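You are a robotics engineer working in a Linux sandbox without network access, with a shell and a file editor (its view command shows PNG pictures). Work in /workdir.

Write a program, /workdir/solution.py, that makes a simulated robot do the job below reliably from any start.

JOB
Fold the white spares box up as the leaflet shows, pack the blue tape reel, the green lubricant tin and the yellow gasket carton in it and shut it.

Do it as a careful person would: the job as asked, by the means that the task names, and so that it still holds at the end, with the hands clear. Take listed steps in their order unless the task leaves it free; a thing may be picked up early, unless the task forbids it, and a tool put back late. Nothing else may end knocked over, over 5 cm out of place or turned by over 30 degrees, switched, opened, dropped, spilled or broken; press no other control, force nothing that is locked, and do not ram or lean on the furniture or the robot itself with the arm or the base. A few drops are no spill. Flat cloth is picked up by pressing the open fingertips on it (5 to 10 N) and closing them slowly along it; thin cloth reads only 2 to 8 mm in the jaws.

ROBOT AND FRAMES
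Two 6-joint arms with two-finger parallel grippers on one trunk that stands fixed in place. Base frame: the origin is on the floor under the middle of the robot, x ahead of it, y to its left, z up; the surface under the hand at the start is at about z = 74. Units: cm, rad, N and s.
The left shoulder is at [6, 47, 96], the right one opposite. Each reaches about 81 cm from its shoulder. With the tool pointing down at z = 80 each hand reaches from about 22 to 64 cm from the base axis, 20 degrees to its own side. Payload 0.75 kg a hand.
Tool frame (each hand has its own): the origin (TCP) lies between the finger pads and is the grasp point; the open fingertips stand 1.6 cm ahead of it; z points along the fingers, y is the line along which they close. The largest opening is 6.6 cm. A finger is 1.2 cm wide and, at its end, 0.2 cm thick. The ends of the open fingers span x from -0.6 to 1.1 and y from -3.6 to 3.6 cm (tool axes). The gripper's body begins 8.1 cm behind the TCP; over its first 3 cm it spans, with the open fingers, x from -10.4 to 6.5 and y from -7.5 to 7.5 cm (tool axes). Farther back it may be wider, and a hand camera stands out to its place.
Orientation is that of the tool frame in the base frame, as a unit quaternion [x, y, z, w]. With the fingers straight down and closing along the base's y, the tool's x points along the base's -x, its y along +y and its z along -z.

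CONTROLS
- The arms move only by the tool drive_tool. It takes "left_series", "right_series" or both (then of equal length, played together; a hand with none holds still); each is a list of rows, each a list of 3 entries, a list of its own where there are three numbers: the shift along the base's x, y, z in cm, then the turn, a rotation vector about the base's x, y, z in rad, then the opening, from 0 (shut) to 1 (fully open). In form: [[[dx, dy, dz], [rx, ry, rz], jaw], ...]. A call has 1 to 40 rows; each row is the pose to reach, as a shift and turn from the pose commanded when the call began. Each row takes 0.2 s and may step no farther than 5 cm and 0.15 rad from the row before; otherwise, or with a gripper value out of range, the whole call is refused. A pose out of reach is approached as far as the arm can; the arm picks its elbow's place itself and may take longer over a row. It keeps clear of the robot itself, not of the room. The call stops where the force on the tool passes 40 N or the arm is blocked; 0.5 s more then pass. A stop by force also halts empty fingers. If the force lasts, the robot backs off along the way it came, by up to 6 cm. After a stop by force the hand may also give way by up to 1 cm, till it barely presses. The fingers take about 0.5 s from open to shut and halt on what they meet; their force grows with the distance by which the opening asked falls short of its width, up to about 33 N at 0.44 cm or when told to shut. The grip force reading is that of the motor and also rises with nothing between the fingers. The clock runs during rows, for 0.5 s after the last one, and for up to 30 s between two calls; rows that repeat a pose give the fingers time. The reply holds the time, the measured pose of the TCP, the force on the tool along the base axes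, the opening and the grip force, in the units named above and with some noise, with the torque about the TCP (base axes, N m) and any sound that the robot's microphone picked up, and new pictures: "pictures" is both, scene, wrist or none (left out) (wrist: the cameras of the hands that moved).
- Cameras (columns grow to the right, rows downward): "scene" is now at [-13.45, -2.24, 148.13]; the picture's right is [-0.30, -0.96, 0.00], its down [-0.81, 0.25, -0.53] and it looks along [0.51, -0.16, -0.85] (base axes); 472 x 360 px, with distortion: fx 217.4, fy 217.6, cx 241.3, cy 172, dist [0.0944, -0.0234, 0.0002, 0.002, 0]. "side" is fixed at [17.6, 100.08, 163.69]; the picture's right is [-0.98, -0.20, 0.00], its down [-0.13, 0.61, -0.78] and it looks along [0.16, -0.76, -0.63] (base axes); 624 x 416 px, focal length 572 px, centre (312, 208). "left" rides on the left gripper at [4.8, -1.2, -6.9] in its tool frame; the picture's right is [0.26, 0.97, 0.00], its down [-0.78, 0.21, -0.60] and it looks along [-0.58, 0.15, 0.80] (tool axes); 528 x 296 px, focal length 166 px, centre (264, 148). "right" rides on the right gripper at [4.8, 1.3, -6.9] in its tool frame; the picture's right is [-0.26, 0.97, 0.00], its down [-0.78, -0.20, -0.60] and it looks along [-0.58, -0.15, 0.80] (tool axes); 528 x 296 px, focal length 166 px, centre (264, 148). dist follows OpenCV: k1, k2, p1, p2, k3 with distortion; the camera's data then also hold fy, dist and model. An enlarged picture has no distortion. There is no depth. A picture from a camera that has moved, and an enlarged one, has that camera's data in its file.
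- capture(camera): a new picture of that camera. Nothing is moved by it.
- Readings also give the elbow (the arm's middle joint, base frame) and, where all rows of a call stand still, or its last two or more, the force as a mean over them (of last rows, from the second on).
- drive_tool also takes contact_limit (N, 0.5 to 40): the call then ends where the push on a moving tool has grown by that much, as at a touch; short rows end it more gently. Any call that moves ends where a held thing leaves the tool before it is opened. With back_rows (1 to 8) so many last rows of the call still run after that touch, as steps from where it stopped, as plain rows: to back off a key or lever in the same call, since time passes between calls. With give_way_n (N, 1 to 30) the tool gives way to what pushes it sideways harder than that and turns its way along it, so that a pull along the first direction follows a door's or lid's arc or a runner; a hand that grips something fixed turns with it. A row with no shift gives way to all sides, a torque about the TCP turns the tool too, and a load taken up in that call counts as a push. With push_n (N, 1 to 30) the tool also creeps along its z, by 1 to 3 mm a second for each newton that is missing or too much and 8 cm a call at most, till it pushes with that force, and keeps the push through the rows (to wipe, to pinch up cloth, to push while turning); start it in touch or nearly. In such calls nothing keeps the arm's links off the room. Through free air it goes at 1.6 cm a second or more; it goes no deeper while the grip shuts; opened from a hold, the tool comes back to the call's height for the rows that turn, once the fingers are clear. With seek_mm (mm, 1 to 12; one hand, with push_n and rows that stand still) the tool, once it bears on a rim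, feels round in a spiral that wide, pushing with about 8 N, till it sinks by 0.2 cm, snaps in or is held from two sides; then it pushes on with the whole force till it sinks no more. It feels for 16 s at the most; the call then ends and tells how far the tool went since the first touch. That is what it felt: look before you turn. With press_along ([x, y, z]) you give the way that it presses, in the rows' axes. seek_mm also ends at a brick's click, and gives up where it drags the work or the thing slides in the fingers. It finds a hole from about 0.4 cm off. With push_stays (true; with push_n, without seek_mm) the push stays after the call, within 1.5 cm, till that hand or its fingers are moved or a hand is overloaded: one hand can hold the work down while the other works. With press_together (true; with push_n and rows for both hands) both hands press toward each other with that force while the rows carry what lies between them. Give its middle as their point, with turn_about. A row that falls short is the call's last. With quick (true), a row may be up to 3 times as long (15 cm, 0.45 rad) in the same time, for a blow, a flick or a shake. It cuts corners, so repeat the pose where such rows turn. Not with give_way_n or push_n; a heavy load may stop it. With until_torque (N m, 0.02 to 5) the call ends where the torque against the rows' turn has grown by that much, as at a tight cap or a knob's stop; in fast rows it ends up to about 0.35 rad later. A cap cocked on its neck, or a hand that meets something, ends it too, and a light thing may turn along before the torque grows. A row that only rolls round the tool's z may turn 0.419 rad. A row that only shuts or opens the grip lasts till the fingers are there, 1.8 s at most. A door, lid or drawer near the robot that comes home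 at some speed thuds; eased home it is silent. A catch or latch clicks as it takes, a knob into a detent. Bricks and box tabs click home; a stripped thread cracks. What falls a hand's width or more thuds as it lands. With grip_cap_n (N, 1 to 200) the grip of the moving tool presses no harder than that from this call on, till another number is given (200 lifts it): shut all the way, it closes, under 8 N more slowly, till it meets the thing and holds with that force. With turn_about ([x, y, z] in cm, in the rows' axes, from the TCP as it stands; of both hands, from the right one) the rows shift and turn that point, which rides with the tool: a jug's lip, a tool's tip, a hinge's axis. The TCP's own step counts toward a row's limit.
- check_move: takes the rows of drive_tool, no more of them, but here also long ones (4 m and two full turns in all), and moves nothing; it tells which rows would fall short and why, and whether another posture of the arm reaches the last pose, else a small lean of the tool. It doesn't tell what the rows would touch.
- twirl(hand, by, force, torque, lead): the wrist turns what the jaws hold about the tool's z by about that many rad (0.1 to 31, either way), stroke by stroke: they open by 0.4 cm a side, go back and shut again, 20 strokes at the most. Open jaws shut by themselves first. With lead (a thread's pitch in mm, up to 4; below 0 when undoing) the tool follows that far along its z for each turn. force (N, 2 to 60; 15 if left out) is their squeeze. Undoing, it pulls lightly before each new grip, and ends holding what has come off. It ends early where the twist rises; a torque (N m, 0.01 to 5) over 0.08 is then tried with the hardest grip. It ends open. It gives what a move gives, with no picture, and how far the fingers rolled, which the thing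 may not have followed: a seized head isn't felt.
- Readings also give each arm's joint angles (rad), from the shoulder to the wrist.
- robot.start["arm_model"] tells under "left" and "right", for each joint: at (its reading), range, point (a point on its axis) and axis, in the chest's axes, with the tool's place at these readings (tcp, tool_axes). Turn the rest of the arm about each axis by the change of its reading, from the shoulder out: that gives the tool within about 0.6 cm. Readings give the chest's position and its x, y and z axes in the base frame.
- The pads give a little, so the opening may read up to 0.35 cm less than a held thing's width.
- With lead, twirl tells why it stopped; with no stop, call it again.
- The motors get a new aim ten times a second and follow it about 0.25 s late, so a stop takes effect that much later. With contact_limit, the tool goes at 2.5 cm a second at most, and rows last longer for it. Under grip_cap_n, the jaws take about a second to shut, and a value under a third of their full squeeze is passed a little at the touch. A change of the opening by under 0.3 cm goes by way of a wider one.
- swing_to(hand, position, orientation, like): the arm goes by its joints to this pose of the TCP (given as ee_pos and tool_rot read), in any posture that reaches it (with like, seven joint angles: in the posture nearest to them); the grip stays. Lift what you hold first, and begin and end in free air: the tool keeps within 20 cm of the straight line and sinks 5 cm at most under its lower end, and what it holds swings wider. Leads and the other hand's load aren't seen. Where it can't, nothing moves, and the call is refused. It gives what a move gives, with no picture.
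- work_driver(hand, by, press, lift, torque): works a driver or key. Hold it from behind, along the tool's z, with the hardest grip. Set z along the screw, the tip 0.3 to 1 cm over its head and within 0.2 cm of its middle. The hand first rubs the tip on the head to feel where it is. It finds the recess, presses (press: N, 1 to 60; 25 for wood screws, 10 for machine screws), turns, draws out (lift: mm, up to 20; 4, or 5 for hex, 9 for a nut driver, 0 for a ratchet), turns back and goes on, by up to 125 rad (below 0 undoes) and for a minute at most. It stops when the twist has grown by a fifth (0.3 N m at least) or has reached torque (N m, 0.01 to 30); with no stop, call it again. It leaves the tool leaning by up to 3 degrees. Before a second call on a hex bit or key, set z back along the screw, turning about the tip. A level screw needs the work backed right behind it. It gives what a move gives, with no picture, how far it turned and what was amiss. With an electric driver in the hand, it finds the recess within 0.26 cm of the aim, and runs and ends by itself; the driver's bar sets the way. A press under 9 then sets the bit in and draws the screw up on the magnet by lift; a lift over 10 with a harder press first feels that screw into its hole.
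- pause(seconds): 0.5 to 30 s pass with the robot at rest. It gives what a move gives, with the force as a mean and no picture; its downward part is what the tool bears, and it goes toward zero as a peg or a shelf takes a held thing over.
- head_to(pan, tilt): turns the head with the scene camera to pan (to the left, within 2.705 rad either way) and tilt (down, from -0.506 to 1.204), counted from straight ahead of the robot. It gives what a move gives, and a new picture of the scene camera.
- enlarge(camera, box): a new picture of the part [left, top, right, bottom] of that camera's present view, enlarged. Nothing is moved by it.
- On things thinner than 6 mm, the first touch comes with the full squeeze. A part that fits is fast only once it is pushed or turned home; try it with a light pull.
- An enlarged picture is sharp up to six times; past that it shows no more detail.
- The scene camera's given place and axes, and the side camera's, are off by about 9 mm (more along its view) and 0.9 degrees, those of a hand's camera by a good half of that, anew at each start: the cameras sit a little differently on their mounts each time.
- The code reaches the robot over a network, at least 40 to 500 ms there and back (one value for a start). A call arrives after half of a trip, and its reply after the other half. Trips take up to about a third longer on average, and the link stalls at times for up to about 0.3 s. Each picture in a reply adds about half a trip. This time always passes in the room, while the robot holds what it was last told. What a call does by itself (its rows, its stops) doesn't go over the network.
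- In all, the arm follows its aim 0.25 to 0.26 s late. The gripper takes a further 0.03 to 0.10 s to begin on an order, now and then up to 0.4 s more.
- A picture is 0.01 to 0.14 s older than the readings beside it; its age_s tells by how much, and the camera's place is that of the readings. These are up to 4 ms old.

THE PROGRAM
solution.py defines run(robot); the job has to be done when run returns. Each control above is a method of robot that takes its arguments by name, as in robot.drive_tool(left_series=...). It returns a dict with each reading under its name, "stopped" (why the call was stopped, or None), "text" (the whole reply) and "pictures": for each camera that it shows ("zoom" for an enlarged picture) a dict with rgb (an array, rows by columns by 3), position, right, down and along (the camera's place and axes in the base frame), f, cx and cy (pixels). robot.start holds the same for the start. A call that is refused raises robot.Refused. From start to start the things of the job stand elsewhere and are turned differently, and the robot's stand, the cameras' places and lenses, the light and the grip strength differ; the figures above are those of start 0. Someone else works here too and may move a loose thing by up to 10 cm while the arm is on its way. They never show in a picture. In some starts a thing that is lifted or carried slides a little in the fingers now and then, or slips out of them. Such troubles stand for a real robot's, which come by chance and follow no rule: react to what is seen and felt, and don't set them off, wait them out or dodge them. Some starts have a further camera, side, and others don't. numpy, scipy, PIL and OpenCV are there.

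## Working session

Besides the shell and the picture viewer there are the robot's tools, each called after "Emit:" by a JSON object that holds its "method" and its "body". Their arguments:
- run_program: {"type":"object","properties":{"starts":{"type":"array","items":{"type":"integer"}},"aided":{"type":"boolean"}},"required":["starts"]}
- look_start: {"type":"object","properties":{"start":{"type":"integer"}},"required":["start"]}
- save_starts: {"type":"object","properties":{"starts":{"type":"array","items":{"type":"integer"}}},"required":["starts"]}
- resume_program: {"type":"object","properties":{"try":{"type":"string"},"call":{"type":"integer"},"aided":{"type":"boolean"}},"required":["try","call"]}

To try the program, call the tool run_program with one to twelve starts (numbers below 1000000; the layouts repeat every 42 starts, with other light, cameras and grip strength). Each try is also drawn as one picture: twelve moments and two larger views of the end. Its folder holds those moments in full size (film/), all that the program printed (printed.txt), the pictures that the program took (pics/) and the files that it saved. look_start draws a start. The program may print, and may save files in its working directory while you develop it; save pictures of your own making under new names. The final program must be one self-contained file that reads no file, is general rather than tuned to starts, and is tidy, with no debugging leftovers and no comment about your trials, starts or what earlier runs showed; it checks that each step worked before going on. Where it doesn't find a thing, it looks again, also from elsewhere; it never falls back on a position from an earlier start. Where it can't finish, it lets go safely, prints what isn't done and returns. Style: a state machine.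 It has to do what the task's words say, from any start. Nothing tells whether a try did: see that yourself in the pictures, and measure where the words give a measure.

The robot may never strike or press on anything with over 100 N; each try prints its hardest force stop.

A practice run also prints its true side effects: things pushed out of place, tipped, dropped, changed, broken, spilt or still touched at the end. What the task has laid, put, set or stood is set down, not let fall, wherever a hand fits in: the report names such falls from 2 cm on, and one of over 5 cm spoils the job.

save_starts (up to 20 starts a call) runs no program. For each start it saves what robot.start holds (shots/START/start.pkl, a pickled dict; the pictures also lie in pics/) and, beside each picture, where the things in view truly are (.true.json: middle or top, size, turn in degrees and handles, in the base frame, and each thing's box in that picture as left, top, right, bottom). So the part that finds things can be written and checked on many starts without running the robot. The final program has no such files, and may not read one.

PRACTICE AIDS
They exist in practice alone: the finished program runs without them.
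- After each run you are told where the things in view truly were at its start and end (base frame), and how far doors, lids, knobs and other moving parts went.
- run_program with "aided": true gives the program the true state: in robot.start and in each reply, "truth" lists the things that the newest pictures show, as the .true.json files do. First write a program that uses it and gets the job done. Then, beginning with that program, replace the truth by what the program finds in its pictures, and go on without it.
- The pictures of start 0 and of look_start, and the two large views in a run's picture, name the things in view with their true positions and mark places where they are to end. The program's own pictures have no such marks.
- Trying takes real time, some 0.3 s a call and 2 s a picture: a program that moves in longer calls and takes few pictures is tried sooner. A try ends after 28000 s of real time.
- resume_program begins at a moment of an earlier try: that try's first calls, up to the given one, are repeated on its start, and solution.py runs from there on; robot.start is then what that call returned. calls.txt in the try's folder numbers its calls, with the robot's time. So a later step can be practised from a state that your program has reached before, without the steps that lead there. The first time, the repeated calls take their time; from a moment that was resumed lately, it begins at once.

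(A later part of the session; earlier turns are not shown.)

```bash
cd /workdir; cat src/job.py
```

```text
# ---------------------------------------------------------------- the things
CARRY_FORCE = 12.0


class Packer(Folder):
    def look_for(self, thing, near, within):
        """Looks for a thing with the head's camera, and failing that with the hands' from above the table."""
        around = near + within * np.array([U + V, U - V, V - U, -U - V])
        if thing.find(self.cal.scene_view(self.enlarge(around)), self.box, near, within):
            return True
        for arm, place in ((self.right, (32, -8)), (self.left, (32, 12)), (self.right, (44, -20)), (self.left, (48, 18))):
            self.park(self.other(arm))
            q = arm.posture(np.array([*place, TABLE + 22]), axes(lean(12, U), U))
            if q is not None:
                self.travel(arm, q, OPENING)
                if thing.find(arm.view(self.capture(arm)), self.box, near, 60):
                    return True
        return False

    def capture(self, arm):
        return self.robot.capture(camera=arm.hand)['pictures'][arm.hand]

    def picks(self, thing, steepest):
        """The best ways to grip a thing: (cost, arm, poses, (heading, slant)); the fingers close across their heading."""
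        middle, card = self.box.local(thing.place) + thing.size[2] / 2 * UP, self.box.outline()
        points, blocks = hand_shape(min(OPENING, thing.size[1] + 2.0))
        headings = np.radians(np.arange(0, 360, 20)) if thing.round else thing.yaw - self.box.yaw + np.array([0, np.pi])
        options = []
        for slant, heading, side, cant in product((0, 12, 24, 34, 44), headings, (1, -1), (0,) if thing.round else (0, 9, -9)):
            toward = turn(UP * heading) @ U
            R = turn(toward * np.radians(cant)) @ axes(lean(slant, toward), side * toward)
            pose = (middle + R[:, 2] * (thing.size[2] / 2 - 0.3 - 0.55 * abs(R[2, 0]) - 1.5 * abs(R[2, 1])) / -R[2, 2], R)
            if slant <= steepest and (slant or side > 0):
                tip, R = self.pose(*pose)
                gap = min(self.gap(tip + points @ R.T, thing).min(), block_gap(card, (tip, R), blocks) + 0.4)
                cost = (slant / 20) ** 2 + abs(cant) / 3 + np.exp((0.8 - gap) / 0.35)
                options += [(cost, arm, [raised(pose, 7), pose], (heading, slant)) for arm in (self.left, self.right)]
        return [pick for arm in (self.left, self.right) for pick in self.rank([o for o in options if o[1] is arm], card, 5, BODY)]

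    def move(self, thing, targets, steepest=44):
        """Takes a thing to one of the targets: (cost, place in the base frame, the heading to set it down with or None)."""
        options, start = [], self.box.local(thing.place)
        for cost, arm, poses, (heading, slant), _ in self.picks(thing, steepest):
            shoulder = arm.points[0]
            near = [t for t in targets if np.linalg.norm((t[1] - shoulder)[:2]) < 58 + 0.4 * slant]
            for more, place, wanted in sorted(near, key=lambda t: t[0])[:8]:
                swing = np.arctan2(*(place - shoulder)[1::-1]) - np.arctan2(*(thing.place - shoulder)[1::-1])
                turns = swing + np.array([0, 0.7, -0.7]) if wanted is None else wanted - self.box.yaw - heading + np.array([0, np.pi])
                for spin in (turns + np.pi) % (2 * np.pi) - np.pi:
                    def carried(part):
                        R = turn(UP * spin * part)
                        return start + part * (self.box.local(place) - start) + R @ (poses[1][0] - start), R @ poses[1][1]

                    way = [raised(carried(0.5), 6), raised(carried(1), 7), carried(1)]
                    options.append((cost + more + 0.3 * abs(spin), arm, poses + way, (place, spin)))
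        cost, arm, poses, (place, spin), _ = self.only(self.rank(options, self.box.outline(), 1, BODY), 'move the ' + thing.name)
        yield cost
        print('   move', thing.name, arm.hand, round(cost, 1), thing.place, '->', place, 'spin', round(spin, 2), (self.box.R @ poses[1][1])[:, 2])  #dev
        self.park(self.other(arm))
        self.travel(arm, arm.posture(*self.pose(*poses[0])), min(OPENING, thing.size[1] + 2.0))
        was, yaw = thing.place, thing.yaw
        if not thing.find(arm.view(self.capture(arm)), self.box, was, 14):
            thing.place = None
            raise Failed(f'the {thing.name} is not where it was')
        self.check(thing)  #dev
        twist = 0.0 if thing.round else (thing.yaw - yaw + np.pi / 2) % np.pi - np.pi / 2
        if np.linalg.norm(thing.place - was) > 2.0 or abs(twist) > 0.25:
            raise Failed(f'the {thing.name} has moved')
        tip, R = self.pose(*poses[1])
        hold = turn(UP * twist) @ (tip - was), turn(UP * twist) @ R
        self.rig.move(arm, (thing.place + hold[0] + 2.4 * UP, hold[1]), step=2)
        self.rig.settle(arm)
        self.rig.move(arm, (thing.place + hold[0], None))
        self.rig.settle(arm, 0.2, 1)
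        self.rig.grip(arm, 0, hold=3, grip_cap_n=CARRY_FORCE)
        self.log(arm)  #dev
        if abs(arm.width - thing.size[1] + 0.1) > 0.45:
            raise Failed(f'the {thing.name} was not gripped')
        self.rig.anchor(arm)
        self.bring(arm, thing, hold, place, spin - twist)

    def bring(self, arm, thing, hold, place, spin):
        """Carries a gripped thing no higher than it must go, sets it down and looks where it lies."""
        def pose(part, height):
            R = turn(UP * spin * part)
            return start + part * (place - start) + R @ hold[0] + height * UP, R @ hold[1]

        start, card = thing.place, self.box.outline()
        parts = np.linspace(0, 1, int(np.linalg.norm(place - start) / 1.5) + 3)
        heights = []
        for at in start + parts[:, None] * (place - start):
            under = card[np.linalg.norm((card - at)[:, :2], axis=1) < thing.radius + 3.5, 2]
            crowded = self.gap(at[None], thing)[0] < thing.radius + 3.5 or self.box.holds(at)
            heights.append(max(under.max(initial=0) - at[2] + 1.2, Clutter.LOW + 0.4 if crowded else 2.0))
        end = 2.3 if self.box.holds(place) else 1.2
        for poses, step in (([pose(0, heights[0])], 1.0), ([pose(*ph) for ph in zip(parts, heights)], 1.6), ([pose(1, end)], 1.0), ([pose(1, 0)], 0.6)):
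            self.rig.move(arm, *poses, step=step)
            if arm.width < thing.size[1] - 0.7:
                thing.place = None
                raise Failed(f'the {thing.name} slipped out of the fingers')
            if poses[-1][0][2] > place[2] + hold[0][2] + 0.1:
                self.rig.settle(arm, 0.15, 2)
            self.log(arm)  #dev
        self.rig.bear(arm, -3 * UP)
        self.rig.grip(arm, min(OPENING, arm.width + 0.9), hold=2)
        self.rig.anchor(arm)
        self.rig.move(arm, (arm.tip - 2.5 * arm.R[:, 2], None), pose(1, 7), step=1.5, push=np.zeros(3))
        thing.place, thing.yaw = place, thing.yaw + spin
        if not thing.find(arm.view(self.capture(arm)), self.box, place, 14):
            thing.place = None
        self.check(thing)  #dev

    def free_places(self, thing):
        """Places on the table with room for a thing and the fingers, and how much room each has to spare."""
        places = map_points(self.box.origin[2])[::6, 20:-20:6][self.clutter.seen[::6, 20:-20:6]]
        hull = cv2.convexHull(self.box.outline()[:, :2].astype(np.float32))
        card = [-cv2.pointPolygonTest(hull, (x, y), True) for x, y, _ in places]
        spare = np.minimum(self.gap(places, thing), card) - thing.radius - 1.8
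        return places[spare > 0], spare[spare > 0]

    def slot(self, thing):
        """The place in the box near a thing's own at which it has most room."""
        best = (-np.inf,)
        for shift in product(np.arange(-1.5, 1.6, 0.25), repeat=2):
            place = np.r_[thing.slot + shift, CARD]
            rim = thing.solid(place, np.pi / 2)
            gaps = [other.gap(self.box.world(rim)).min() - 0.8 * (not thing.round) for other in self.things
                    if other.inside and other.place is not None and other is not thing]
            best = max(best, (min(0.6, room_in_box(rim), *gaps) - 0.2 * np.linalg.norm(shift), *place))
        return self.box.world(best[1:])

    def packed(self, thing):
        """Whether it lies in the box, clear of the other things and of the ways of the wings and the tuck flap."""
        if not thing.inside:
            return False
        rim = thing.solid(thing.place, thing.yaw)
        earlier = [other.gap(rim).min() for other in self.things[:self.things.index(thing)]]
        return room_in_box(self.box.local(rim)) > -0.2 and min(earlier, default=0) > -0.35


def room_in_box(points):
    return min(8.1 - np.abs(points[:, 0]).max(), points[:, 1].min() + 3.9, 5.0 - points[:, 1].max())


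# ---------------------------------------------------------------- the job
# Spots (x, y, turn, tilt) at which both arms reach well for each stage, the better ones first.
def spots(xs, ys, turns):
    return [np.array([x, y, yaw, 0.0]) for yaw, y, x in product(turns, ys, xs)]


LENGTHWAYS = spots((35, 33, 31), (5, 8, 2), (-90, -75, -105))
CROSSWAYS = spots((47, 44, 50, 31), (7, 4), (0,))
FRONTWAYS = spots((34, 32), (5, 2, 9), (0, -10))
ROLLING = spots((35, 33), (4, 2, 6), (3, 12))
TIPPING = spots((33, 31), (3, 0, 6), (-30, -42))
TIPPED = spots((24,), (7.5,), (-69, -63, -75)) + spots((27,), (1, 4), (-50,)) + spots((25.5, 22.5), (7.5, 10, 4), (-69, -60))
SHUTTING = spots((35, 37, 33), (2, 4, 0), (-5,))
EARS = ('earFL', 'earFR', 'earBR', 'earBL')
LIFTED = 8


class Job(Packer):
    """The states. Each one judges the box as it was last seen, does one thing and names the state that follows."""

    def price(self, steps, spot=None):
        """What the dearest of the steps would cost with the box at this spot."""
        was, worst = self.box, 0.0
        self.box = was if spot is None else was.at(*spot)
        try:
            base = self.card_cost(self.box)
            for step in steps:
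                worst = max(worst, next(step())) if base + worst < TOO_DEAR else worst
            return base + worst
        except Failed:
            return np.inf
        finally:
            self.box = was

    def work(self, choices, spots, fair=5.0):
        """Does the first step of one of the choices if that can be done well here; else takes the box to a better spot."""
        astray = min(np.sum(((spot - self.box.spot) / [3, 3, 9, 10]) ** 2) for spot in spots)
        best = (TOO_DEAR, None, None)
        for spot, steps in product([None] * int(astray < fair) + spots, choices):
            cost = self.price(steps, spot) + (astray if spot is None else 0.0)
            print('      price', spot, round(cost, 1))  #dev
            if cost < best[0] - 1.0 and (spot is None or np.abs((spot - self.box.spot) / [1, 1, 3, 10]).max() > 1):
                best = (cost, spot, steps)
            if best[0] < fair:
                break
        _, spot, steps = best
        if steps is None:
            raise Failed('there is no spot at which the hands reach')
        self.do(steps[0]() if spot is None else self.carry(spot) if any(self.wall_grasps()) else self.drag(spot))

    def do(self, step):
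        self.stale = True
        for _ in step:
            pass

    def flat_spots(self):
        yaw = self.box.spot[2]
        return [np.r_[spot[:2], yaw, 0] for spot in (LENGTHWAYS[:9] if abs(yaw + 90) < 45 else CROSSWAYS)]

    def route(self):
        """Points of the table that the card will sweep over."""
        def first_clear(spots, angles):
            box = Box(self.box.origin, 0, angles)
            return max(spots, key=lambda spot: min(2.5, self.clutter.gap(box.at(*spot).outline()).min()))

        sides = dict.fromkeys(('sideL', 'sideR') + EARS, 90)
        tray = dict(sides, front=90, top=90, inner=90)
        stages = [(self.flat_spots(), {}), (LENGTHWAYS, {}), (FRONTWAYS, sides), (ROLLING, dict(sides, front=20, top=40)), (TIPPING, tray),
                  (TIPPED, dict(tray, back=45)), (SHUTTING, dict(tray, back=45))]
        points, was = [], self.box.spot
        for spots, angles in stages:
            spot = first_clear(spots, angles)
            points += [Box(self.box.origin, 0, angles).at(*at).outline() for at in np.linspace(was, spot, 9)[2 * (not points):]]
            was = spot
        return cKDTree(np.vstack(points)[:, :2])

    def survey(self):
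        self.calibrate()
        middle = np.array([44, 0, TABLE])
        view = self.cal.scene_view(self.enlarge(middle + np.array(list(product((-22, 30), (-44, 52), (0,)))), 0))
        for thing in self.things:
            if not thing.find(view, self.box, middle, 42) and not self.look_for(thing, middle, 32):
                raise Failed(f'the {thing.name} is not to be seen')
            self.check(thing)  #dev
        self.clutter = Clutter(view, self.box, self.things)
        self.zone = self.route()
        return 'clear'

    def in_the_way(self, thing):
        return self.zone.query(thing.solid(thing.place, thing.yaw)[:, :2])[0].min() < 2.8

    def found(self, thing):
        if thing.place is None and not self.look_for(thing, np.array([42, -8, TABLE]), 36):
            raise Failed(f'the {thing.name} is not to be seen')
        return thing

    def clear(self):
        todo = [thing for thing in self.things if self.in_the_way(self.found(thing))]
        if not todo:
            return 'sides'
        thing = min(todo, key=lambda thing: np.linalg.norm(thing.place - self.right.points[0]))
        places, spare = self.free_places(thing)
        reach = np.linalg.norm((places - self.right.points[0])[:, :2], axis=1)
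        costs = (0.05 * np.linalg.norm(places - thing.place, axis=1) + np.maximum(reach - 54, 0) ** 2 / 25 + 2 * np.exp(-spare / 0.7)
                 + np.maximum(28 - reach, 0) / 2)
        aside = self.zone.query(places[:, :2])[0] - thing.radius - 3.6
        best = places[np.argmin(costs + 100 * (aside < 0))]
        costs = np.where(aside < 0, 9 + 0.15 * np.linalg.norm(places - best, axis=1) + np.exp(-spare), costs)
        self.do(self.move(thing, [(cost, place, None) for cost, place in zip(costs, places) if cost < TOO_DEAR]))
        return 'clear'

    def flap_steps(self, flap, fold, offsets=(0, 2, -2)):
        return [partial(self.lift, flap, offsets)] * int(self.box.angles[flap.name] < LIFTED) + [partial(fold, flap)]

    def sides(self):
        todo = [flap for flap in SIDES if self.box.angles[flap.name] < 84]
        if not todo:
            return 'ears'
        todo.sort(key=lambda flap: (self.box.angles[flap.name] < LIFTED, -(self.box.R @ flap.out)[0]))
        self.work([self.flap_steps(flap, self.fold_side) for flap in todo], LENGTHWAYS if any(self.wall_grasps()) else self.flat_spots())
        return 'sides'

    def ears(self):
        todo = [name for name in EARS if self.box.angles[name] < 80]
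        if not todo:
            return 'crease'
        self.work([[partial(self.fold_ear, todo[0])]], spots((37,), (5, 2, 8), (-90,)) + LENGTHWAYS)
        return 'ears'

    def crease(self):
        angles = self.box.angles
        if angles['top'] + angles['inner'] > 28 and angles['front'] > 8:
            return 'front'
        started = angles['front'] + angles['top'] + angles['inner'] >= LIFTED
        self.work([[partial(self.lift, FRONT)] * (not started) + [self.crease_front]], FRONTWAYS)
        return 'crease'

    def front(self):
        if self.box.angles['front'] > 85 and self.box.angles['top'] + self.box.angles['inner'] > 165:
            return 'back'
        self.work([[self.roll]], ROLLING, 13)
        return 'front'

    def back(self):
        if self.box.angles['back'] > 35:
            return 'lid'
        self.work([[self.raise_back]], TIPPING)
        return 'back'

    def lid(self):
        todo = [flap for flap in [TUCK] + WINGS if self.box.angles[flap.name] < (48 if flap is TUCK else 86)]
        if not todo:
            return 'pack'
        steps = self.flap_steps(todo[0], self.fold_on_lid, (0, 2, -2) if todo[0] is TUCK else (0,))
        self.work([steps], [spot + [0, 0, 0, self.box.angles['back']] for spot in TIPPED], 9)
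        return 'lid'

    def pack(self):
        if np.abs((SHUTTING[0] - self.box.spot) / [3, 3, 10, 5]).max() > 1:
            self.do(self.carry(SHUTTING[0]))
            for thing in self.things:
                thing.place = None if thing.inside else thing.place
            return 'pack'
        thing = next((thing for thing in self.things if not self.packed(self.found(thing))), None)
        if thing is None:
            return 'close'
        step = self.move(thing, [(0.0, self.slot(thing), self.box.yaw + np.pi / 2 * (not thing.round))], 24)
        try:
            next(step)
        except Failed:
            places, spare = self.free_places(thing)
            costs = 0.3 * np.linalg.norm(places[:, :2] - [36, -16], axis=1) + 2 * np.exp(-spare / 0.7)
            step = self.move(thing, [(cost, place, None) for cost, place in zip(costs, places)])
        self.do(step)
        return 'pack'

    def close(self):
        if self.box.angles['back'] > 82 and self.box.angles['back'] + self.box.angles['lid'] > 174:
            return 'done'
        self.work([[self.shut]], SHUTTING)
        return 'close'

    def withdraw(self):
        """Lets go of whatever the hands hold or press on and draws them back."""
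        for arm in (self.left, self.right):
            self.rig.anchor(arm)
            if arm.tip[2] < TABLE + 16:
                self.rig.follow(arm, [arm.goal], width=min(OPENING, arm.width + 1.5), push=np.zeros(3), hold=2)
                self.leave(arm)


# state: (what it stands for, how many turns it may take)
STATES = {'survey': ('find the blank and the things', 3), 'clear': ('clear the work place', 14), 'sides': ('fold the sides up', 28),
          'ears': ('fold the ears in', 18), 'crease': ('crease the front wall', 18), 'front': ('roll the front wall home', 10),
          'back': ('fold the back wall up', 9), 'lid': ('fold the wings and the tuck flap', 42), 'pack': ('pack the things', 20),
          'close': ('shut the lid', 9)}


def run(robot):
    job, state = begin(robot)  #dev
    job, state = Job(robot), 'survey'  #final
    turns = Counter()
    while state != 'done' and turns[state] < STATES[state][1]:
        turns[state] += 1
        try:
            if job.stale:
                job.look()
            job.turn(state)  #dev
            state = getattr(job, state)()
        except (Failed, robot.Refused) as trouble:
            print(f'Could not {STATES[state][0]}: {trouble}')
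            with suppress(Failed, robot.Refused):
                job.withdraw()
    with suppress(Failed, robot.Refused):
        job.park()
    left = [] if state == 'done' else [what for what, _ in list(STATES.values())[list(STATES).index(state):]]
    job.finish(state, turns)  #dev
    print('Not done: ' + '; '.join(left) if left else 'The box is folded, packed and shut.')
```

```bash
cd /workdir; cat src/find.py src/calib.py
```

```text
# ---------------------------------------------------------------- finding things on the table
MAP_X, MAP_Y, MAP_STEP = (5.0, 80.0), (-45.0, 65.0), 0.25
STAND_EDGE, STAND_TOP = 19.5, 85.5


def map_points(height):
    x, y = np.meshgrid(np.arange(*MAP_X, MAP_STEP), np.arange(*MAP_Y, MAP_STEP), indexing='ij')
    return np.dstack([x, y, np.full_like(x, height)])


def map_cells(points):
    return (np.asarray(points)[..., :2] - [MAP_X[0], MAP_Y[0]]) / MAP_STEP


def disc(diameter):
    return cv2.getStructuringElement(cv2.MORPH_ELLIPSE, (int(diameter / MAP_STEP) | 1,) * 2)


def morph(mask, how, diameter):
    return cv2.morphologyEx(mask.astype(np.uint8), how, disc(diameter)) > 0


def distances(mask):
    return cv2.distanceTransform((~mask).astype(np.uint8), cv2.DIST_L2, 5) * MAP_STEP


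def find_blank(view):
    """The flat blank, as the turn and place at which its outline best parts white from table brown."""
    px = view.project(map_points(TABLE + CARD))
    light, brown = view.sample(view.light, px), view.sample(view.brown, px)
    seen = view.inside(px)
    white_level = np.percentile(light[seen], 95)
    white = (light > white_level - 0.45) & seen
    table = (brown > np.median(brown[white]) + 0.25) & ~white & seen
    half = int(30 / MAP_STEP)
    white, table = (np.pad(m.astype(np.float32), half) for m in (white, table))
    best = (-np.inf,)
    for yaw in np.radians(np.arange(-180, 180, 4)):
        shape = np.zeros((2 * half + 1,) * 2, np.uint8)
        for _, _, _, outline in PANELS.values():
            corners = np.array(outline) @ turn([0, 0, yaw])[:2, :2].T / MAP_STEP + half
            cv2.fillPoly(shape, [np.round(corners[:, ::-1]).astype(np.int32)], 1)
        ring = (cv2.dilate(shape, np.ones((13, 13), np.uint8)) - shape).astype(np.float32)
        shape = shape.astype(np.float32)
        score = (cv2.matchTemplate(white, 0.3 * shape - ring, cv2.TM_CCORR)
                 + cv2.matchTemplate(table, ring - 1.5 * shape, cv2.TM_CCORR))
        i, j = np.unravel_index(np.argmax(score), score.shape)
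        if score[i, j] > best[0]:
            best = (score[i, j], MAP_X[0] + i * MAP_STEP, MAP_Y[0] + j * MAP_STEP, yaw)
    return Box([best[1], best[2], TABLE], best[3]), best[0] * MAP_STEP ** 2


class Thing:
    """One of the things to pack: a flat block with rounded corners, told by its colour. Its place is under its middle."""

    def __init__(self, name, size, rounding, colour, slot):
        self.name, self.size, self.rounding, self.colour, self.slot = name, np.array(size), rounding, colour, np.array(slot)
        self.round, self.radius = rounding > 1, np.mean(size[:2]) / 2 + (rounding < 1)
        self.place, self.yaw, self.inside = None, 0.0, False

    def solid(self, place, yaw):
        """Points round its lower and upper rim."""
        a = np.linspace(0, 2 * np.pi, 32, endpoint=False) + 0.1
        out = np.c_[np.cos(a), np.sin(a)]
        rim = np.sign(out) * (self.size[:2] / 2 - self.rounding) + self.rounding * out
        return np.vstack([np.c_[rim, np.full(len(a), h)] for h in (0, self.size[2])]) @ turn(UP * yaw).T + place

    def gap(self, points):
        """How far each point is from it."""
        p = (points - self.place) @ turn(UP * self.yaw)
        beside = np.linalg.norm(np.maximum(np.abs(p[..., :2]) - self.size[:2] / 2 + self.rounding, 0), axis=-1) - self.rounding
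        return np.maximum(beside, p[..., 2] - self.size[2])

    def guesses(self, view, mask, near, within):
        """The places and turns at which its top best covers the pixels of its colour."""
        points = map_points(TABLE + 0.8 * self.size[2])
        px = view.project(points)
        top = morph((view.sample(mask, px) > 0) & view.inside(px), cv2.MORPH_CLOSE, 1.0).astype(np.float32)
        cells = MAP_STEP * np.dstack([*np.mgrid[-22:23, -22:23], np.full((45, 45), -99)])
        probe, scores = copy(self), []
        yaws = [0.0] if self.round else np.radians(np.arange(0, 180, 15))
        for probe.place, probe.yaw in product([np.zeros(3)], yaws):
            gap = probe.gap(cells)
            kernel = (gap < 0) - 1.0 * ((gap > 0.7) & (gap < 1.7))
            scores.append(cv2.filter2D(top, -1, kernel / np.sum(gap < 0)))
        score = np.max(scores, 0) * (np.linalg.norm(points[..., :2] - near[:2], axis=2) < within)
        for _ in range(4):
            cell = np.unravel_index(np.argmax(score), score.shape)
            if score[cell] < 0.3:
                return
            yield points[cell] * [1, 1, 0], yaws[np.argmax([s[cell] for s in scores])]
            score[np.linalg.norm(points - points[cell], axis=2) < 3] = 0

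    def match(self, view, mask, place, yaw):
        """Moves its outline onto that of the coloured patch there: (misfit in cm, place, turn)."""
        window = np.zeros(mask.shape, np.uint8)
        grown = place + (self.solid(place, yaw) - place) * [1.3, 1.3, 1]
        cv2.fillConvexPoly(window, cv2.convexHull(np.round(view.project(grown)).astype(np.int32)), 1)
        patch = np.argwhere(mask & window)[:, ::-1]
        if len(patch) < 20:
            return np.inf, place, yaw
        a = np.linspace(0, 2 * np.pi, 36, endpoint=False)
        ways = np.array([np.cos(a), np.sin(a)])
        scale = np.linalg.norm(place - view.eye) / view.f[0]

        def reach(x):
            return scale * (view.project(self.solid(np.r_[x[:2], place[2]], x[2])) @ ways).max(0)

        seen, x = scale * ((patch @ ways).max(0) + 0.5), np.r_[place[:2], yaw]
        for _ in range(10):
            miss = seen - reach(x)
            J = np.array([reach(x + 0.02 * e) - reach(x - 0.02 * e) for e in np.eye(3)]).T / 0.04
            weight = 1 / (1 + (miss / 0.15) ** 2)
            x += np.linalg.solve(J.T @ (J * weight[:, None]) + 0.3 * np.eye(3), J.T @ (weight * miss))
        return np.mean(np.minimum(np.abs(miss), 0.8)), np.r_[x[:2], place[2]], x[2]

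    def find(self, view, box, near, within):
        """Looks for it within so many cm of a place; tells whether it was found."""
        mask = cv2.morphologyEx(self.colour(*view.hues()).astype(np.uint8), cv2.MORPH_OPEN, np.ones((2, 2), np.uint8), anchor=(0, 0))
        found = [self.match(view, mask, place + (box.origin[2] + CARD * box.holds(place)) * UP, yaw)
                 for place, yaw in self.guesses(view, mask, near, within)]
        misfit, place, yaw = min(found, key=lambda f: f[0], default=(np.inf, None, 0))
        self.misfits = [round(float(f[0]), 2) for f in found]  #dev
        if misfit < 0.3:
            self.place, self.yaw, self.inside = place, yaw, box.holds(place)
        return misfit < 0.3


def things():
    return [Thing('blue tape reel', (5.0, 5.0, 1.6), 2.5, lambda red, yellow: yellow < -0.2, (-5.1, 0.6)),
            Thing('green lubricant tin', (4.4, 4.4, 1.7), 2.2, lambda red, yellow: (red < -0.15) & (yellow > 0.05), (0.1, -0.3)),
            Thing('yellow gasket carton', (6.2, 4.2, 1.8), 0.05, lambda red, yellow: (yellow > 0.52) & (red < 0.3), (5.5, 0.4))]


class Clutter:
    """What else stands on the table. Small things count as low; large ones, such as the leaflet, as tall."""
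    LOW = 3.4

    def __init__(self, view, box, things):
        points = map_points(TABLE)
        px = view.project(points)
        light, red, yellow = (view.sample(image, px) for image in (view.light, *view.hues()))
        hidden = STAND_EDGE + (STAND_EDGE - view.eye[0]) * (STAND_TOP - TABLE) / (view.eye[2] - STAND_TOP)
        self.seen = view.inside(px) & (points[..., 0] > hidden)
        own = np.zeros(light.shape, np.uint8)
        for solid in [box.world(np.c_[p[3], np.zeros(len(p[3]))]) for p in PANELS.values()] + [t.solid(t.place, t.yaw) for t in things]:
            shadow = view.eye + (solid - view.eye) * ((TABLE - view.eye[2]) / (solid[:, 2:] - view.eye[2]))
            cv2.fillConvexPoly(own, cv2.convexHull(np.round(map_cells(shadow)[:, ::-1]).astype(np.int32)), 1)
        known = self.seen & ~morph(own, cv2.MORPH_DILATE, 2.2)
        wood = (red > 0.09) & (yellow > 0.03) & (yellow < 0.5)
        near = known & (points[..., 0] < 58)
        grey_bench = (wood & near).sum(0) < 0.3 * near.sum(0)
        light, red, yellow = (image - np.where(grey_bench, *(np.median(image[near & side]) if np.any(near & side) else 0 for side in (grey_bench, wood)))
                              for image in (light, red, yellow))
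        rough = cv2.morphologyEx(light, cv2.MORPH_GRADIENT, disc(0.75))
        free = np.where(grey_bench, (np.hypot(red, yellow) < 0.075) & (light < 0.35) & (rough < 0.13), wood & (rough < 0.24)) & (light > -0.8)
        seam = morph(np.tile(grey_bench, (len(light), 1)), cv2.MORPH_GRADIENT, 3)
        taken = morph(known & ~seam & ~morph(free | ~known, cv2.MORPH_OPEN, 2.25), cv2.MORPH_OPEN, 1.75)
        self.tall = distances(morph(taken, cv2.MORPH_OPEN, 9))
        first = int(map_cells([hidden, 0])[0]) + 1
        taken[:first] = taken[first:first + int(6 / MAP_STEP)].any(0)
        self.low = distances(taken)

    def gap(self, points):
        """How far each point is from the clutter."""
        i, j = np.moveaxis(np.clip(np.round(map_cells(points)), 0, np.array(self.low.shape) - 1).astype(int), -1, 0)
        height = points[..., 2] - TABLE
        return np.minimum(np.maximum(self.low[i, j], height - self.LOW), np.maximum(self.tall[i, j], 0.15 * height))


# ---------------------------------------------------------------- clearance
# The hand's body as blocks (low and high corner), from the middle of the fingertips in tool axes.
BLOCKS = np.array([[[-2, -7.6, -12.5], [2, 7.6, -9.3]], [[2, -3, -16], [5, 3, -8.8]], [[5, -3, -16], [7.5, 3, -10]],
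                   [[-10.4, -3, -16], [-2, 3, -11.5]], [[-12, -3, -17], [-10.4, 3, -13]], [[-3.5, -3.5, -24], [3.5, 3.5, -12.5]]])


def block_points(blocks, spacing=2.5):
    grids = [np.meshgrid(*[np.linspace(a, b, int((b - a) / spacing) + 2) for a, b in zip(*block)]) for block in blocks]
    return np.vstack([np.reshape(grid, (3, -1)).T for grid in grids])


BODY = block_points(BLOCKS)


@cache
def finger_blocks(width):
    return np.array([[[-0.5 - 0.17 * d, min(inner, outer), -d], [0.5 + 0.17 * d, max(inner, outer), 3.1 - d]]
                     for d in (3.1, 6.2, 9.3) for side in (-1, 1)
                     for inner, outer in [(side * width / 2, side * (width / 2 + 0.2 + min(0.33 * d, 2.4)))]])


def block_gap(points, pose, blocks=BLOCKS):
    """The least distance of the points from the blocks of a hand in this pose."""
    p = (points - pose[0]) @ pose[1]
    x, y, z = (np.maximum(blocks[:, :1, i] - p[:, i], p[:, i] - blocks[:, 1:, i]) for i in range(3))
    deepest = np.maximum(np.maximum(x, y), z).min()
    return deepest if deepest < 0 else np.sqrt((np.maximum(x, 0) ** 2 + np.maximum(y, 0) ** 2 + np.maximum(z, 0) ** 2).min())


@cache
def hand_shape(width):
    return np.vstack([BODY, block_points(finger_blocks(width), 9)]), np.vstack([BLOCKS, finger_blocks(width)])


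HAND = hand_shape(OPENING)[0]


def hand_gap(pose, width, other_pose, other_width):
    return min(block_gap(a[0] + hand_shape(wa)[0] @ a[1].T, b, hand_shape(wb)[1])
               for a, wa, b, wb in ((pose, width, other_pose, other_width), (other_pose, other_width, pose, width)))


def clearance(tip, R):
    """How far the hand's body stays from low things on the table and from the robot's own stand."""
    p = np.vstack([tip + BODY @ R.T, tip - R[:, 2] * np.array([[0], [4], [7]])])
    stand = np.maximum(p[:, 0] - STAND_EDGE, p[:, 2] - STAND_TOP)
    return min(p[:len(BODY), 2].min() - TABLE - 2.0, stand.min())


# ---------------------------------------------------------------- calibration
def camera_on_fingers(arm, pic):
    """How far the hand camera sits from its given place, told by the open fingertips' outline, and how well that fits."""
    view = View(pic)
    tip, R = arm.forward(arm.q - arm.offsets)[:2]
    points, normals = [], []
    for side in (-1, 1):
        corners = np.array([(0.92, 0.9, -2), (0.5, 0.15, 0), (0.5, 0, 0), (-0.5, 0, 0), (-1.1, 0.14, -2)])
        corners = tip + ((corners + [0, OPENING / 2, 0]) * [1, side, 1]) @ R.T
        px = view.project(corners)
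        for i in (0, 2, 3):
            normal = unit((px[i + 1] - px[i])[::-1] * [1, -1])
            normal *= np.sign(normal @ (px[i] - px.mean(0)))
            for s in np.linspace(0.1, 0.9, 7):
                points.append(corners[i] + s * (corners[i + 1] - corners[i]))
                normals.append(normal)
    points, normals = np.array(points), np.array(normals)
    best = np.zeros(3)
    for span, step, gap in ((2.1, 0.15, 6), (0.3, 0.05, 3), (0.08, 0.016, 1.2)):
        grid = best + np.stack(np.meshgrid(*[np.arange(-span, span + 1e-6, step)] * 3), -1).reshape(-1, 3)
        px = view.project(points - (grid @ R.T)[:, None])
        rise = view.sample(view.light, px + gap * normals) - view.sample(view.light, px - gap * normals)
        score = np.tanh(rise / 0.8).mean(1)
        best = grid[np.argmax(score)]
    return best, np.mean(rise[np.argmax(score)] > 0.2)


class Calibration:
    """Joint offsets and camera mounts of both arms, from pictures of the blank while it lies still."""
    OFFSETS = np.array([0.03, 0.012, 0.012, 0.07, 0.02, 0.07])
    MOUNT = np.array([0.6, 0.6, 0.6, 0.005, 0.005, 0.005])
    SCENE = np.array([1.0, 1.0, 1.0, 0.016, 0.016, 0.016])
    NOISE = np.diag([0.08] * 3 + [0.003] * 3) ** 2

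    def __init__(self, rig, box, scene_pic):
        self.rig, self.box = rig, box
        self.shots = [(None, scene_pic, None)]
        self.scene = np.zeros(6)
        self.fingers = {}

    def add(self, arm, pic):
        self.shots.append((arm, pic, arm.q - arm.offsets))

    def scene_view(self, pic, slack=(0.05, 0.0005)):
        view = View(pic, slack)
        view.R, view.eye = turn(self.scene[3:]) @ view.R, view.eye + self.scene[:3]
        view.pivot = view.eye.copy()
        return view

    def measure(self, shot, wide):
        """What one picture says about the unknowns: (J, information, its vector, share of edges found)."""
        arm, pic, q = shot
        J = np.zeros((6, 34))
        if arm is None:
            view = self.scene_view(pic, (2.0, 0.03) if wide else (0.5, 0.01))
            J[:, 28:] = np.eye(6)
        else:
            view = arm.view(pic, q + arm.offsets, (2.0, 0.08) if wide else (0.5, 0.02))
            c = 4 + 12 * HANDS.index(arm.hand)
            J[:, c:c + 6] = arm.jacobian(q + arm.offsets)
            J[:, c + 6:c + 12] = np.kron(np.eye(2), arm.forward(q + arm.offsets)[1])
        J[:3, :3] = -np.eye(3)
        J[:, 3] = -np.r_[np.cross([0, 0, 1], view.pivot - self.box.origin), 0, 0, 1]
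        share, count, cov = fit(self.box.copy(), [view], reach=2.5 if wide else 0.6, rounds=18 if wide else 11)
        H = np.linalg.inv(cov[6:, 6:])
        seen = H - np.diag(1 / np.repeat(view.slack, 3) ** 2)
        soften = np.linalg.inv(np.eye(6) + seen @ self.NOISE)
        return J, soften @ seen, soften @ H @ view.twist, share if count > 25 else 0

    def refine(self, wide=()):
        arms = [self.rig.arms[h] for h in HANDS]
        found = [self.measure(shot, i in wide) for i, shot in enumerate(self.shots)]
        now = np.concatenate([[0, 0, self.box.origin[2] - TABLE, 0]]
                             + [np.r_[a.offsets, a.mount] for a in arms] + [self.scene])
        sigma = np.concatenate([[10, 10, 0.2, 1]] + [np.r_[self.OFFSETS, self.MOUNT]] * 2 + [self.SCENE])
        for hand, mount in self.fingers.items():
            c = 10 + 12 * HANDS.index(hand)
            now[c:c + 3] -= mount
            sigma[c:c + 3] = 0.05
        good = [f for f in found if f[3] > 0.6]
        trust = np.ones(len(good))
        for _ in range(6):
            H = np.diag(1 / sigma ** 2) + sum(k * J.T @ W @ J for k, (J, W, _, _) in zip(trust, good))
            d = np.linalg.solve(H, -now / sigma ** 2 + sum(k * J.T @ g for k, (J, _, g, _) in zip(trust, good)))
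            misfit = [(g - W @ J @ d) @ np.linalg.pinv(W, 1e-9) @ (g - W @ J @ d) for J, W, g, _ in good]
            trust = 1 / (1 + np.array(misfit) / 25)
        self.box.origin += d[:3]
        self.box.R = turn([0, 0, d[3]]) @ self.box.R
        for i, arm in enumerate(arms):
            change = d[4 + 12 * i:10 + 12 * i]
            arm.offsets, arm.goal, arm.q = arm.offsets + change, arm.goal + change, arm.q + change
            arm.tip, arm.R = arm.forward(arm.q)[:2]
            arm.mount = arm.mount + d[10 + 12 * i:16 + 12 * i]
        self.scene = self.scene + d[28:]
        return [round(float(f[3]), 2) for f in found], np.round(misfit, 0)

    def postures(self, arm, count):
        """Postures above the blank that see much of its outline and differ well from each other."""
        rng = np.random.default_rng(1)
        outline = self.box.world(np.c_[SAMPLES[:, 1:3], np.zeros(len(SAMPLES))])
        options = []
        for _ in range(1500):
            tip = np.r_[rng.uniform([30, -12], [50, 40]), TABLE + rng.uniform(7, 13)]
            a, b = rng.uniform(0, 2 * np.pi, 2)
            R = axes(lean(rng.uniform(0, 32), [np.cos(a), np.sin(a)]), [np.cos(b), np.sin(b), 0])
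            d = (outline - tip) @ R - [4.8, 0, -8.5]
            depth = d @ [-0.6, 0, 0.8]
            share = np.mean((np.abs(d[:, 1]) < 1.3 * depth) & (np.abs(d @ [-0.8, 0, -0.6] + 0.25 * depth) < 0.5 * depth))
            if share < 0.55 or clearance(tip, R) < 5 or (tip + BODY @ R.T)[:, 0].max() > 58:
                continue
            q = arm.posture(tip, R)
            if q is not None and q[2] > 0.6 and 0.35 < q[4] < 1.8 and abs(q[3]) < 1.0 and -1.2 < q[5] < 2.4:
                J = np.c_[arm.jacobian(q), np.kron(np.eye(2), R)] * np.r_[self.OFFSETS, self.MOUNT]
                options.append((q, share * J.T @ np.linalg.inv(self.NOISE) @ J, share))
            if len(options) >= 60:
                break
        if len(options) < count:
            raise Failed(f'the {arm.hand} hand cannot look at the blank')
        chosen = [max(options, key=lambda o: o[2])]
        while len(chosen) < count:
            H = np.eye(12) + sum(o[1] for o in chosen)
            chosen.append(max(options, key=lambda o: np.linalg.slogdet(H + o[1])[1]))
        return [o[0] for o in chosen]
```

```bash
cd /workdir; awk '/== close/{f=1} f' runs/082_start23/log.txt | grep -v price | cut -c1-220 | head -60; ls runs | tail -14
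```

```text
== close call 1251 t 2698 real 2765 spot [35.8  1.1 -2.3  0. ]
   pair shut the lid left [1.3 0.8 0.5 6.3] [0 1 0] hold [ 0.  -5.2  4.9] [ 0.    0.59 -0.81] 0
   travel via 1 0.6 0.3
[12.6 11.7] [12.4 11.4] [12.4 11.4] [ 0.  1. -5.][ 8.8 13.1] [ 8.7 13.3] [ 8.7 13.3] [-4.  5.  0.][ 5.6 13.4] [ 5.6 13.3] [ 5.6 13.3] [-4.  4. -1.][ 4.3 12.8] [ 4.2 12.9] [ 4.2 12.9] [-4.  5.  2.][ 3.  11.9] [ 2.9 12. ] 
 l [0.05 1.21 6.58] [0.06 6.13 2.2 ] goal [-0.    3.71  4.27] F [-4.  4.  6.] w 6.59 ff 0.1
 l [-0.18  1.27  6.32] [-0.2   6.16  1.9 ] goal [0.   3.7  4.28] F [ 1. -1.  2.] w 6.59 ff 0.0
 r [-0.11 -6.49  6.78] goal [-0.   -6.23  6.68] F [-4. -4.  3.] w 0.01 ff 0.2
 l [-0.17  1.44  6.22] [-0.21  6.38  1.85] goal [-0.    3.71  4.27] F [-1.  2. -3.] w 6.59 ff 0.1
 r [ 0.02 -5.91  6.34] goal [-0.01 -5.85  6.41] F [-3. -8.  3.] w 0.01 ff 0.1
 l [0.2  1.31 6.48] [0.25 6.21 2.07] goal [0.   3.71 4.28] F [ 3. -1. -2.] w 6.59 ff 0.1
 r [ 0.16 -5.31  6.21] goal [-0.01 -5.37  6.19] F [-2. -7.  2.] w 0.01 ff 0.0
 l [0.15 1.33 6.48] [0.17 6.22 2.07] goal [-0.    3.7   4.28] F [ 4. -1. -4.] w 6.59 ff 0.1
 r [ 0.07 -4.95  6.2 ] goal [-0.   -5.    6.11] F [-3. -8.  2.] w 0.01 ff 0.0
 l [0.06 1.3  6.49] [0.01 6.18 2.07] goal [-0.    3.7   4.28] F [ 4. -2. -4.] w 6.59 ff 0.0
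 r [-0.09 -4.93  6.17] goal [-0.   -5.    6.11] F [-2. -7.  3.] w 0.01 ff 0.1
 l [0.17 1.28 6.29] [0.19 6.19 1.89] goal [-0.    3.71  3.9 ] F [1. 1. 2.] w 6.59 ff 0.1
 r [-0.11 -4.93  5.54] goal [-0.   -5.11  5.45] F [-2. -7.  4.] w 0.01 ff 0.1
 l [0.08 1.21 5.93] [0.09 6.07 1.48] goal [0.   3.7  3.55] F [2. 2. 4.] w 6.59 ff 0.0
 r [-0.1  -5.05  5.07] goal [-0.   -5.22  5.  ] F [-1. -6.  3.] w 0.01 ff 0.0
 l [-0.09  1.3   5.39] [-0.03  6.21  0.99] goal [-0.    3.91  3.01] F [-1. -1.  8.] w 6.59 ff 0.4
 l [-0.04  1.33  5.35] [0.06 6.22 0.93] goal [0.   3.91 2.62] F [-4.  3. 14.] w 6.59 ff 0.1
 l [-0.06  1.25  5.33] [0.04 6.11 0.88] goal [-0.    3.91  2.3 ] F [-7.  7. 21.] w 6.59 ff 0.2
 l [0.18 1.06 5.42] [0.24 5.88 0.91] goal [-0.01  3.91  2.3 ] F [-9. 10. 28.] w 6.6 ff 0.3
   travel via 1 -0.8 -0.9
   see 1296 ([35.4, 3.5, 74.1], -2.0, 0) back 86 lid 83 flap 92
== close call 1296 t 2760 real 2840 spot [35.8  2.7 -2.3  0. ]
Could not shut the lid: there is no spot at which the hands reach
== close call 1296 t 2760 real 2842 spot [35.8  2.7 -2.3  0. ]
Could not shut the lid: there is no spot at which the hands reach
== close call 1296 t 2760 real 2844 spot [35.8  2.7 -2.3  0. ]
Could not shut the lid: there is no spot at which the hands reach
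== close call 1296 t 2760 real 2846 spot [35.8  2.7 -2.3  0. ]
Could not shut the lid: there is no spot at which the hands reach
== close call 1296 t 2760 real 2847 spot [35.8  2.7 -2.3  0. ]
Could not shut the lid: there is no spot at which the hands reach
== close call 1296 t 2760 real 2849 spot [35.8  2.7 -2.3  0. ]
Could not shut the lid: there is no spot at which the hands reach
== close call 1296 t 2760 real 2851 spot [35.8  2.7 -2.3  0. ]
Could not shut the lid: there is no spot at which the hands reach
== close call 1296 t 2760 real 2852 spot [35.8  2.7 -2.3  0. ]
Could not shut the lid: there is no spot at which the hands reach
Not done: shut the lid
079_start8
079_start9
080_start0
080_start10
080_start23
080_start3
080_start8
080_start9
081_start0
081_start9
082_start0
082_start10
082_start23
082_start9
```

```bash
cd /workdir; awk '/== front/{f=1} /== lid/{f=0} f' runs/082_start10/log.txt | grep -v price | cut -c1-260 | head -70; cat tools/mock.py
```

```text
== front call 402 t 903 real 915 spot [33.6  5.5  0.   0. ]
   pair roll the front wall right [11.5  5.1  5.3  2. ] [-3 -1  6] hold [0.   3.4  0.43] [-0.29 -0.45 -0.85] 1.0
[-9.1  0.8] [-4.5  5.4] [-9.1  0.7] [-2. -4.  2.][-8.7  1.9] [-4.   6.3] [-8.6  1.7] [ 1. -1. -5.][-7.7  2.9] [-3.4  7. ] [-8.2  2.3] [ 1. -4. -6.][-6.4  3.4] [-1.6  8.3] [-6.3  3.6] [-2. -7.  0.][-8.1  2.2] [-3.1  7.4] [-7.7  2.7] [ 0. -0.  3.][-17.5   3. ] [
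Could not roll the front wall home: it took too much force to roll the front wall
   see 436 ([36.0, -1.3, 74.2], 12.0, 0) earFR 88 earFL 88 front 58 top 76 inner 41
== front call 436 t 969 real 979 spot [35.5 -1.3  4.4  0. ]
   pair roll the front wall right [8.7 4.1 3.6 2. ] [-3 -1  6] hold [0.   3.4  0.43] [-0.34 -0.41 -0.85] 5.0
[-7.8  2.5] [-3.5  7. ] [-8.2  2.4] [-4. -4.  2.][-7.8  2.9] [-2.9  7.7] [-7.5  3. ] [ 3. -3. -4.][-7.7  2.9] [-2.8  7.8] [-7.5  3.1] [ 3. -2. -5.][-6.4  3.4] [-2.   7.9] [-6.6  3.2] [-3. -7.  1.][-8.1  2.2] [-3.3  6.9] [-8.   2.2] [ 0. -0.  2.][-17.5   3. ] [
Could not roll the front wall home: it took too much force to roll the front wall
   see 468 ([35.8, -0.4, 74.1], 11.0, 0) front 52 top 55 inner 27
== front call 468 t 1027 real 1037 spot [35.3 -0.4 11.   0. ]
   pair roll the front wall right [8.3 3.7 3.6 2. ] [-3 -1  6] hold [0.   3.4  0.43] [-0.39 -0.36 -0.85] 5.0
[-8.1  2.2] [-3.4  6.9] [-8.1  2.3] [-3. -3.  2.][-8.1  2.7] [-3.1  7.4] [-7.7  2.6] [-0. -2. -4.][-7.7  2.9] [-2.9  7.5] [-7.6  2.9] [-0. -2. -5.][-6.4  3.4] [-1.9  8. ] [-6.6  3.3] [-1. -4. -4.][-8.1  2.2] [-3.7  7.1] [-8.3  2.4] [1. 0. 2.][-17.5   3. ] [-12
 r [-3.17 -7.24  1.9 ] [-3.16 -3.73  0.74] goal [-3.   -5.16  1.74] F [-4. -6.  2.] w 3.7 ff 12.6
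 r [-3.54 -5.81  1.24] [-3.53 -4.41  0.8 ] goal [-3.   -5.16  1.74] F [-3. -4.  5.] w 1.47 ff 24.9
 r [-3.79 -5.56  0.87] [-3.76 -4.09  0.44] goal [-3.53 -5.11  1.02] F [ 2.  1. 13.] w 1.54 ff 14.1
 r [-3.79 -5.57  0.88] [-3.76 -4.08  0.44] goal [-3.53 -5.11  1.02] F [ 1. -1. 12.] w 1.55 ff 9.6
 r [-3.76 -5.54  0.87] [-3.73 -4.05  0.43] goal [-3.53 -5.11  1.02] F [ 3.  2. 13.] w 1.55 ff 6.0
   travel via 1 -0.5 -0.8
   see 510 ([34.8, 2.1, 74.1], 10.0, 0) sideL 92 front 90 top 76 inner 102
== front call 510 t 1100 real 1114 spot [34.3  2.1  9.7  0. ]
== back call 510 t 1100 real 1114 spot [34.3  2.1  9.7  0. ]
    carry the box right 0.1 [ 0.   -5.58  2.  ] [ 0.  0. -1.] (array([ 33.,   3., -30.,   0.]), 0, 0.5)
 r [ 0.11 -5.99  1.95] [ 0.11 -5.16  1.95] goal [-0.   -5.58  2.  ] F [1. 1. 2.] w 0.83 ff 27.7
 r [-4.89 -3.6   1.99] [-4.35 -2.97  1.99] goal [-4.74 -3.2   2.  ] F [5. 5. 0.] w 0.83 ff 28.3
   see 521 ([33.6, 2.9, 74.1], -31.0, 0) 
== back call 521 t 1125 real 1133 spot [ 33.1   2.9 -31.    0. ]
    tip the box left 1.8 [ 0.   -5.58  2.  ] [ 0.  0. -1.] (array([ 33.14,   2.92, -31.  ,  50.  ]), 0.0)
 l [ 0.01 -5.86  2.  ] [ 0.01 -5.01  2.01] goal [-0.   -5.58  2.  ] F [-3.  2.  3.] w 0.85 ff 28.4
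   SOUND 530 heard: click, click
 l [ 0.58 -4.69  6.29] [ 0.58 -3.84  5.8 ] goal [-0.   -4.44  5.46] F [ 5. -1.  3.] w 0.99 ff 27.5
 l [ 0.41 -2.09  9.77] [ 0.41 -1.41  8.66] goal [-0.   -2.    8.68] F [ 1.  1. 12.] w 1.3 ff 28.4
 l [ 0.24  1.71 12.21] [ 0.27  1.83 10.59] goal [-0.    1.4  10.87] F [ 1.  2. 18.] w 1.62 ff 28.1
 l [ 0.34  5.38 12.21] [ 0.36  5.41 11.23] goal [-0.    4.13 11.64] F [ 8.  2. 30.] w 0.98 ff 28.2
 l [ 0.3   7.41 11.91] [ 0.3   7.41 11.04] goal [-0.    6.96 11.73] F [ 7.  2. 29.] w 0.87 ff 27.9
 l [ 0.08 -0.06 10.14] [0.07 0.52 9.47] goal [-0.   -0.05 10.14] F [ 5. -1.  0.] w 0.89 ff 28.1
   see 546 ([35.0, 5.1, 78.4], -32.0, 45) earBR 89 earBL 89 top 80 inner 99 back 45
== back call 546 t 1166 real 1174 spot [ 33.6   3.6 -31.9  45.4]
# offline run of the whole state machine with ideal physics
import sys,os,pickle,time
os.makedirs('/tmp/mock',exist_ok=True); os.chdir('/tmp/mock'); os.system('rm -f /tmp/mock/*.pkl')
exec(open('/workdir/solution.py').read())
def ld(f): return pickle.load(open(f,'rb'))
class Refused(Exception): pass
class Mock:
    Refused=Refused
    def __init__(s,n): s.start=ld(f'/workdir/shots/{n}/start.pkl'); s.job=None; s.t=0; s.widths={'left':6.6,'right':6.6}; s.grab=None
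    def reply(s):
        r=dict(s.start); r['time']=s.t; r['stopped']=None; r['text']=''; r['truth']=[]
        for h,a in s.job.rig.arms.items():
            q=np.zeros(7); q[JOINTS]=a.goal-a.offsets; r[h+'_joint angles']=q; r[h+'_gripper_width']=max(a.jaw*6.6,s.grab or 0)
        r['pictures']={**s.start['pictures'],'zoom':s.start['pictures']['scene']}
        return r
    def drive_tool(s,**k):
        for h in HANDS:
            rows=k.get(h+'_series')
            if rows:
                assert 1<=len(rows)<=40
                p,R=np.zeros(3),np.eye(3)
                for d,r,j in rows:
                    if np.linalg.norm(np.array(d)-p)>5 or np.linalg.norm(rotvec(turn(r)@R.T))>0.15: builtins.print('REFUSED',np.linalg.norm(np.array(d)-p),np.linalg.norm(rotvec(turn(r)@R.T)))
                    p,R=np.array(d),turn(r)
        s.t+=0.2*len(rows or k['left_series'])+0.9
        return s.reply()
    def pause(s,seconds): s.t+=seconds; return s.reply()
    def __getattr__(s,k): return lambda **a:{'pictures':s.reply()['pictures']} if k in('capture','enlarge') else s.reply()
def ideal(name,effect):
    f=getattr(Job,name)
    def g(s,*a,**k):
        if name=='move': s.robot.r.grab=None
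        it=f(s,*a,**k); yield next(it)
        if name=='move': s.robot.r.grab=a[0].size[1]-0.1
        elif name in('lift',): s.robot.r.grab=a[0].length
        elif name in('raise_back',): s.robot.r.grab=1.2
        try:
            for _ in it: pass
        finally: s.robot.r.grab=None
        s.box.angles.update(effect(s,*a))
    setattr(Dev,name,g)
ideal('lift',lambda s,f,*a:{f.name:12}); ideal('fold_side',lambda s,f:{f.name:91}); ideal('fold_ear',lambda s,n:{n:95})
ideal('crease_front',lambda s:dict(front=24,top=35,inner=12)); ideal('roll',lambda s:dict(front=90,top=90,inner=90))
ideal('raise_back',lambda s:dict(back=43,tilt=43)); ideal('fold_on_lid',lambda s,f:{f.name:55 if f is TUCK else 94})
ideal('shut',lambda s:dict(back=88,lid=92,flap=86)); ideal('move',lambda s,*a:{})
realfind=Thing.find
def find(t,view,box,near,within):
    t.misfits=[]
    if t.place is None: t.place=t.last.copy()
    t.inside=box.holds(t.place); t.last=t.place; return True
def look(s): s.park(); s.unsure={}; s.stale=False
Dev.look=look; Dev.check=lambda s,t:None
def play(n,base=None):
    robot=Mock(n)
    def begin_(r):
        register(); j=Dev(Tap(robot)); robot.job=j; j.shown={}; j.now={}
        if base is None:
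            sc,z,T,*_=ld(f'/workdir/runs/078_start{n}/survey.pkl'); v=View(z); j.box,_=find_blank(v); fit(j.box,[v],(2,2,1e-3,1e-5,1e-5,0.1))
            for t in j.things: realfind(t,v,j.box,np.array([42,0.]),45)
            j.clutter=Clutter(v,j.box,j.things); j.scene=v
        else:
            b,_=ld(sorted(glob.glob(base+'/ck*.pkl'))[1]); j.clutter,_,j.scene=ld(base+'/base.pkl'); j.box=b.box
            for t,o in zip(j.things,b.things): t.place,t.yaw=o.place,o.yaw
        for t in j.things: t.last=t.place
        j.zone=j.route(); j.cal=Calibration(j.rig,j.box,None); j.park(); Thing.find=find
        return j,'clear'
    globals()['begin']=begin_
    run(robot); builtins.print(n,'sim time',round(robot.t))
import glob
if __name__=='__main__':
    for n in sys.argv[1:]:
        if '_start' in n: play(int(n.split('start')[1])%42,'/workdir/runs/'+n)
        else: play(int(n))
```

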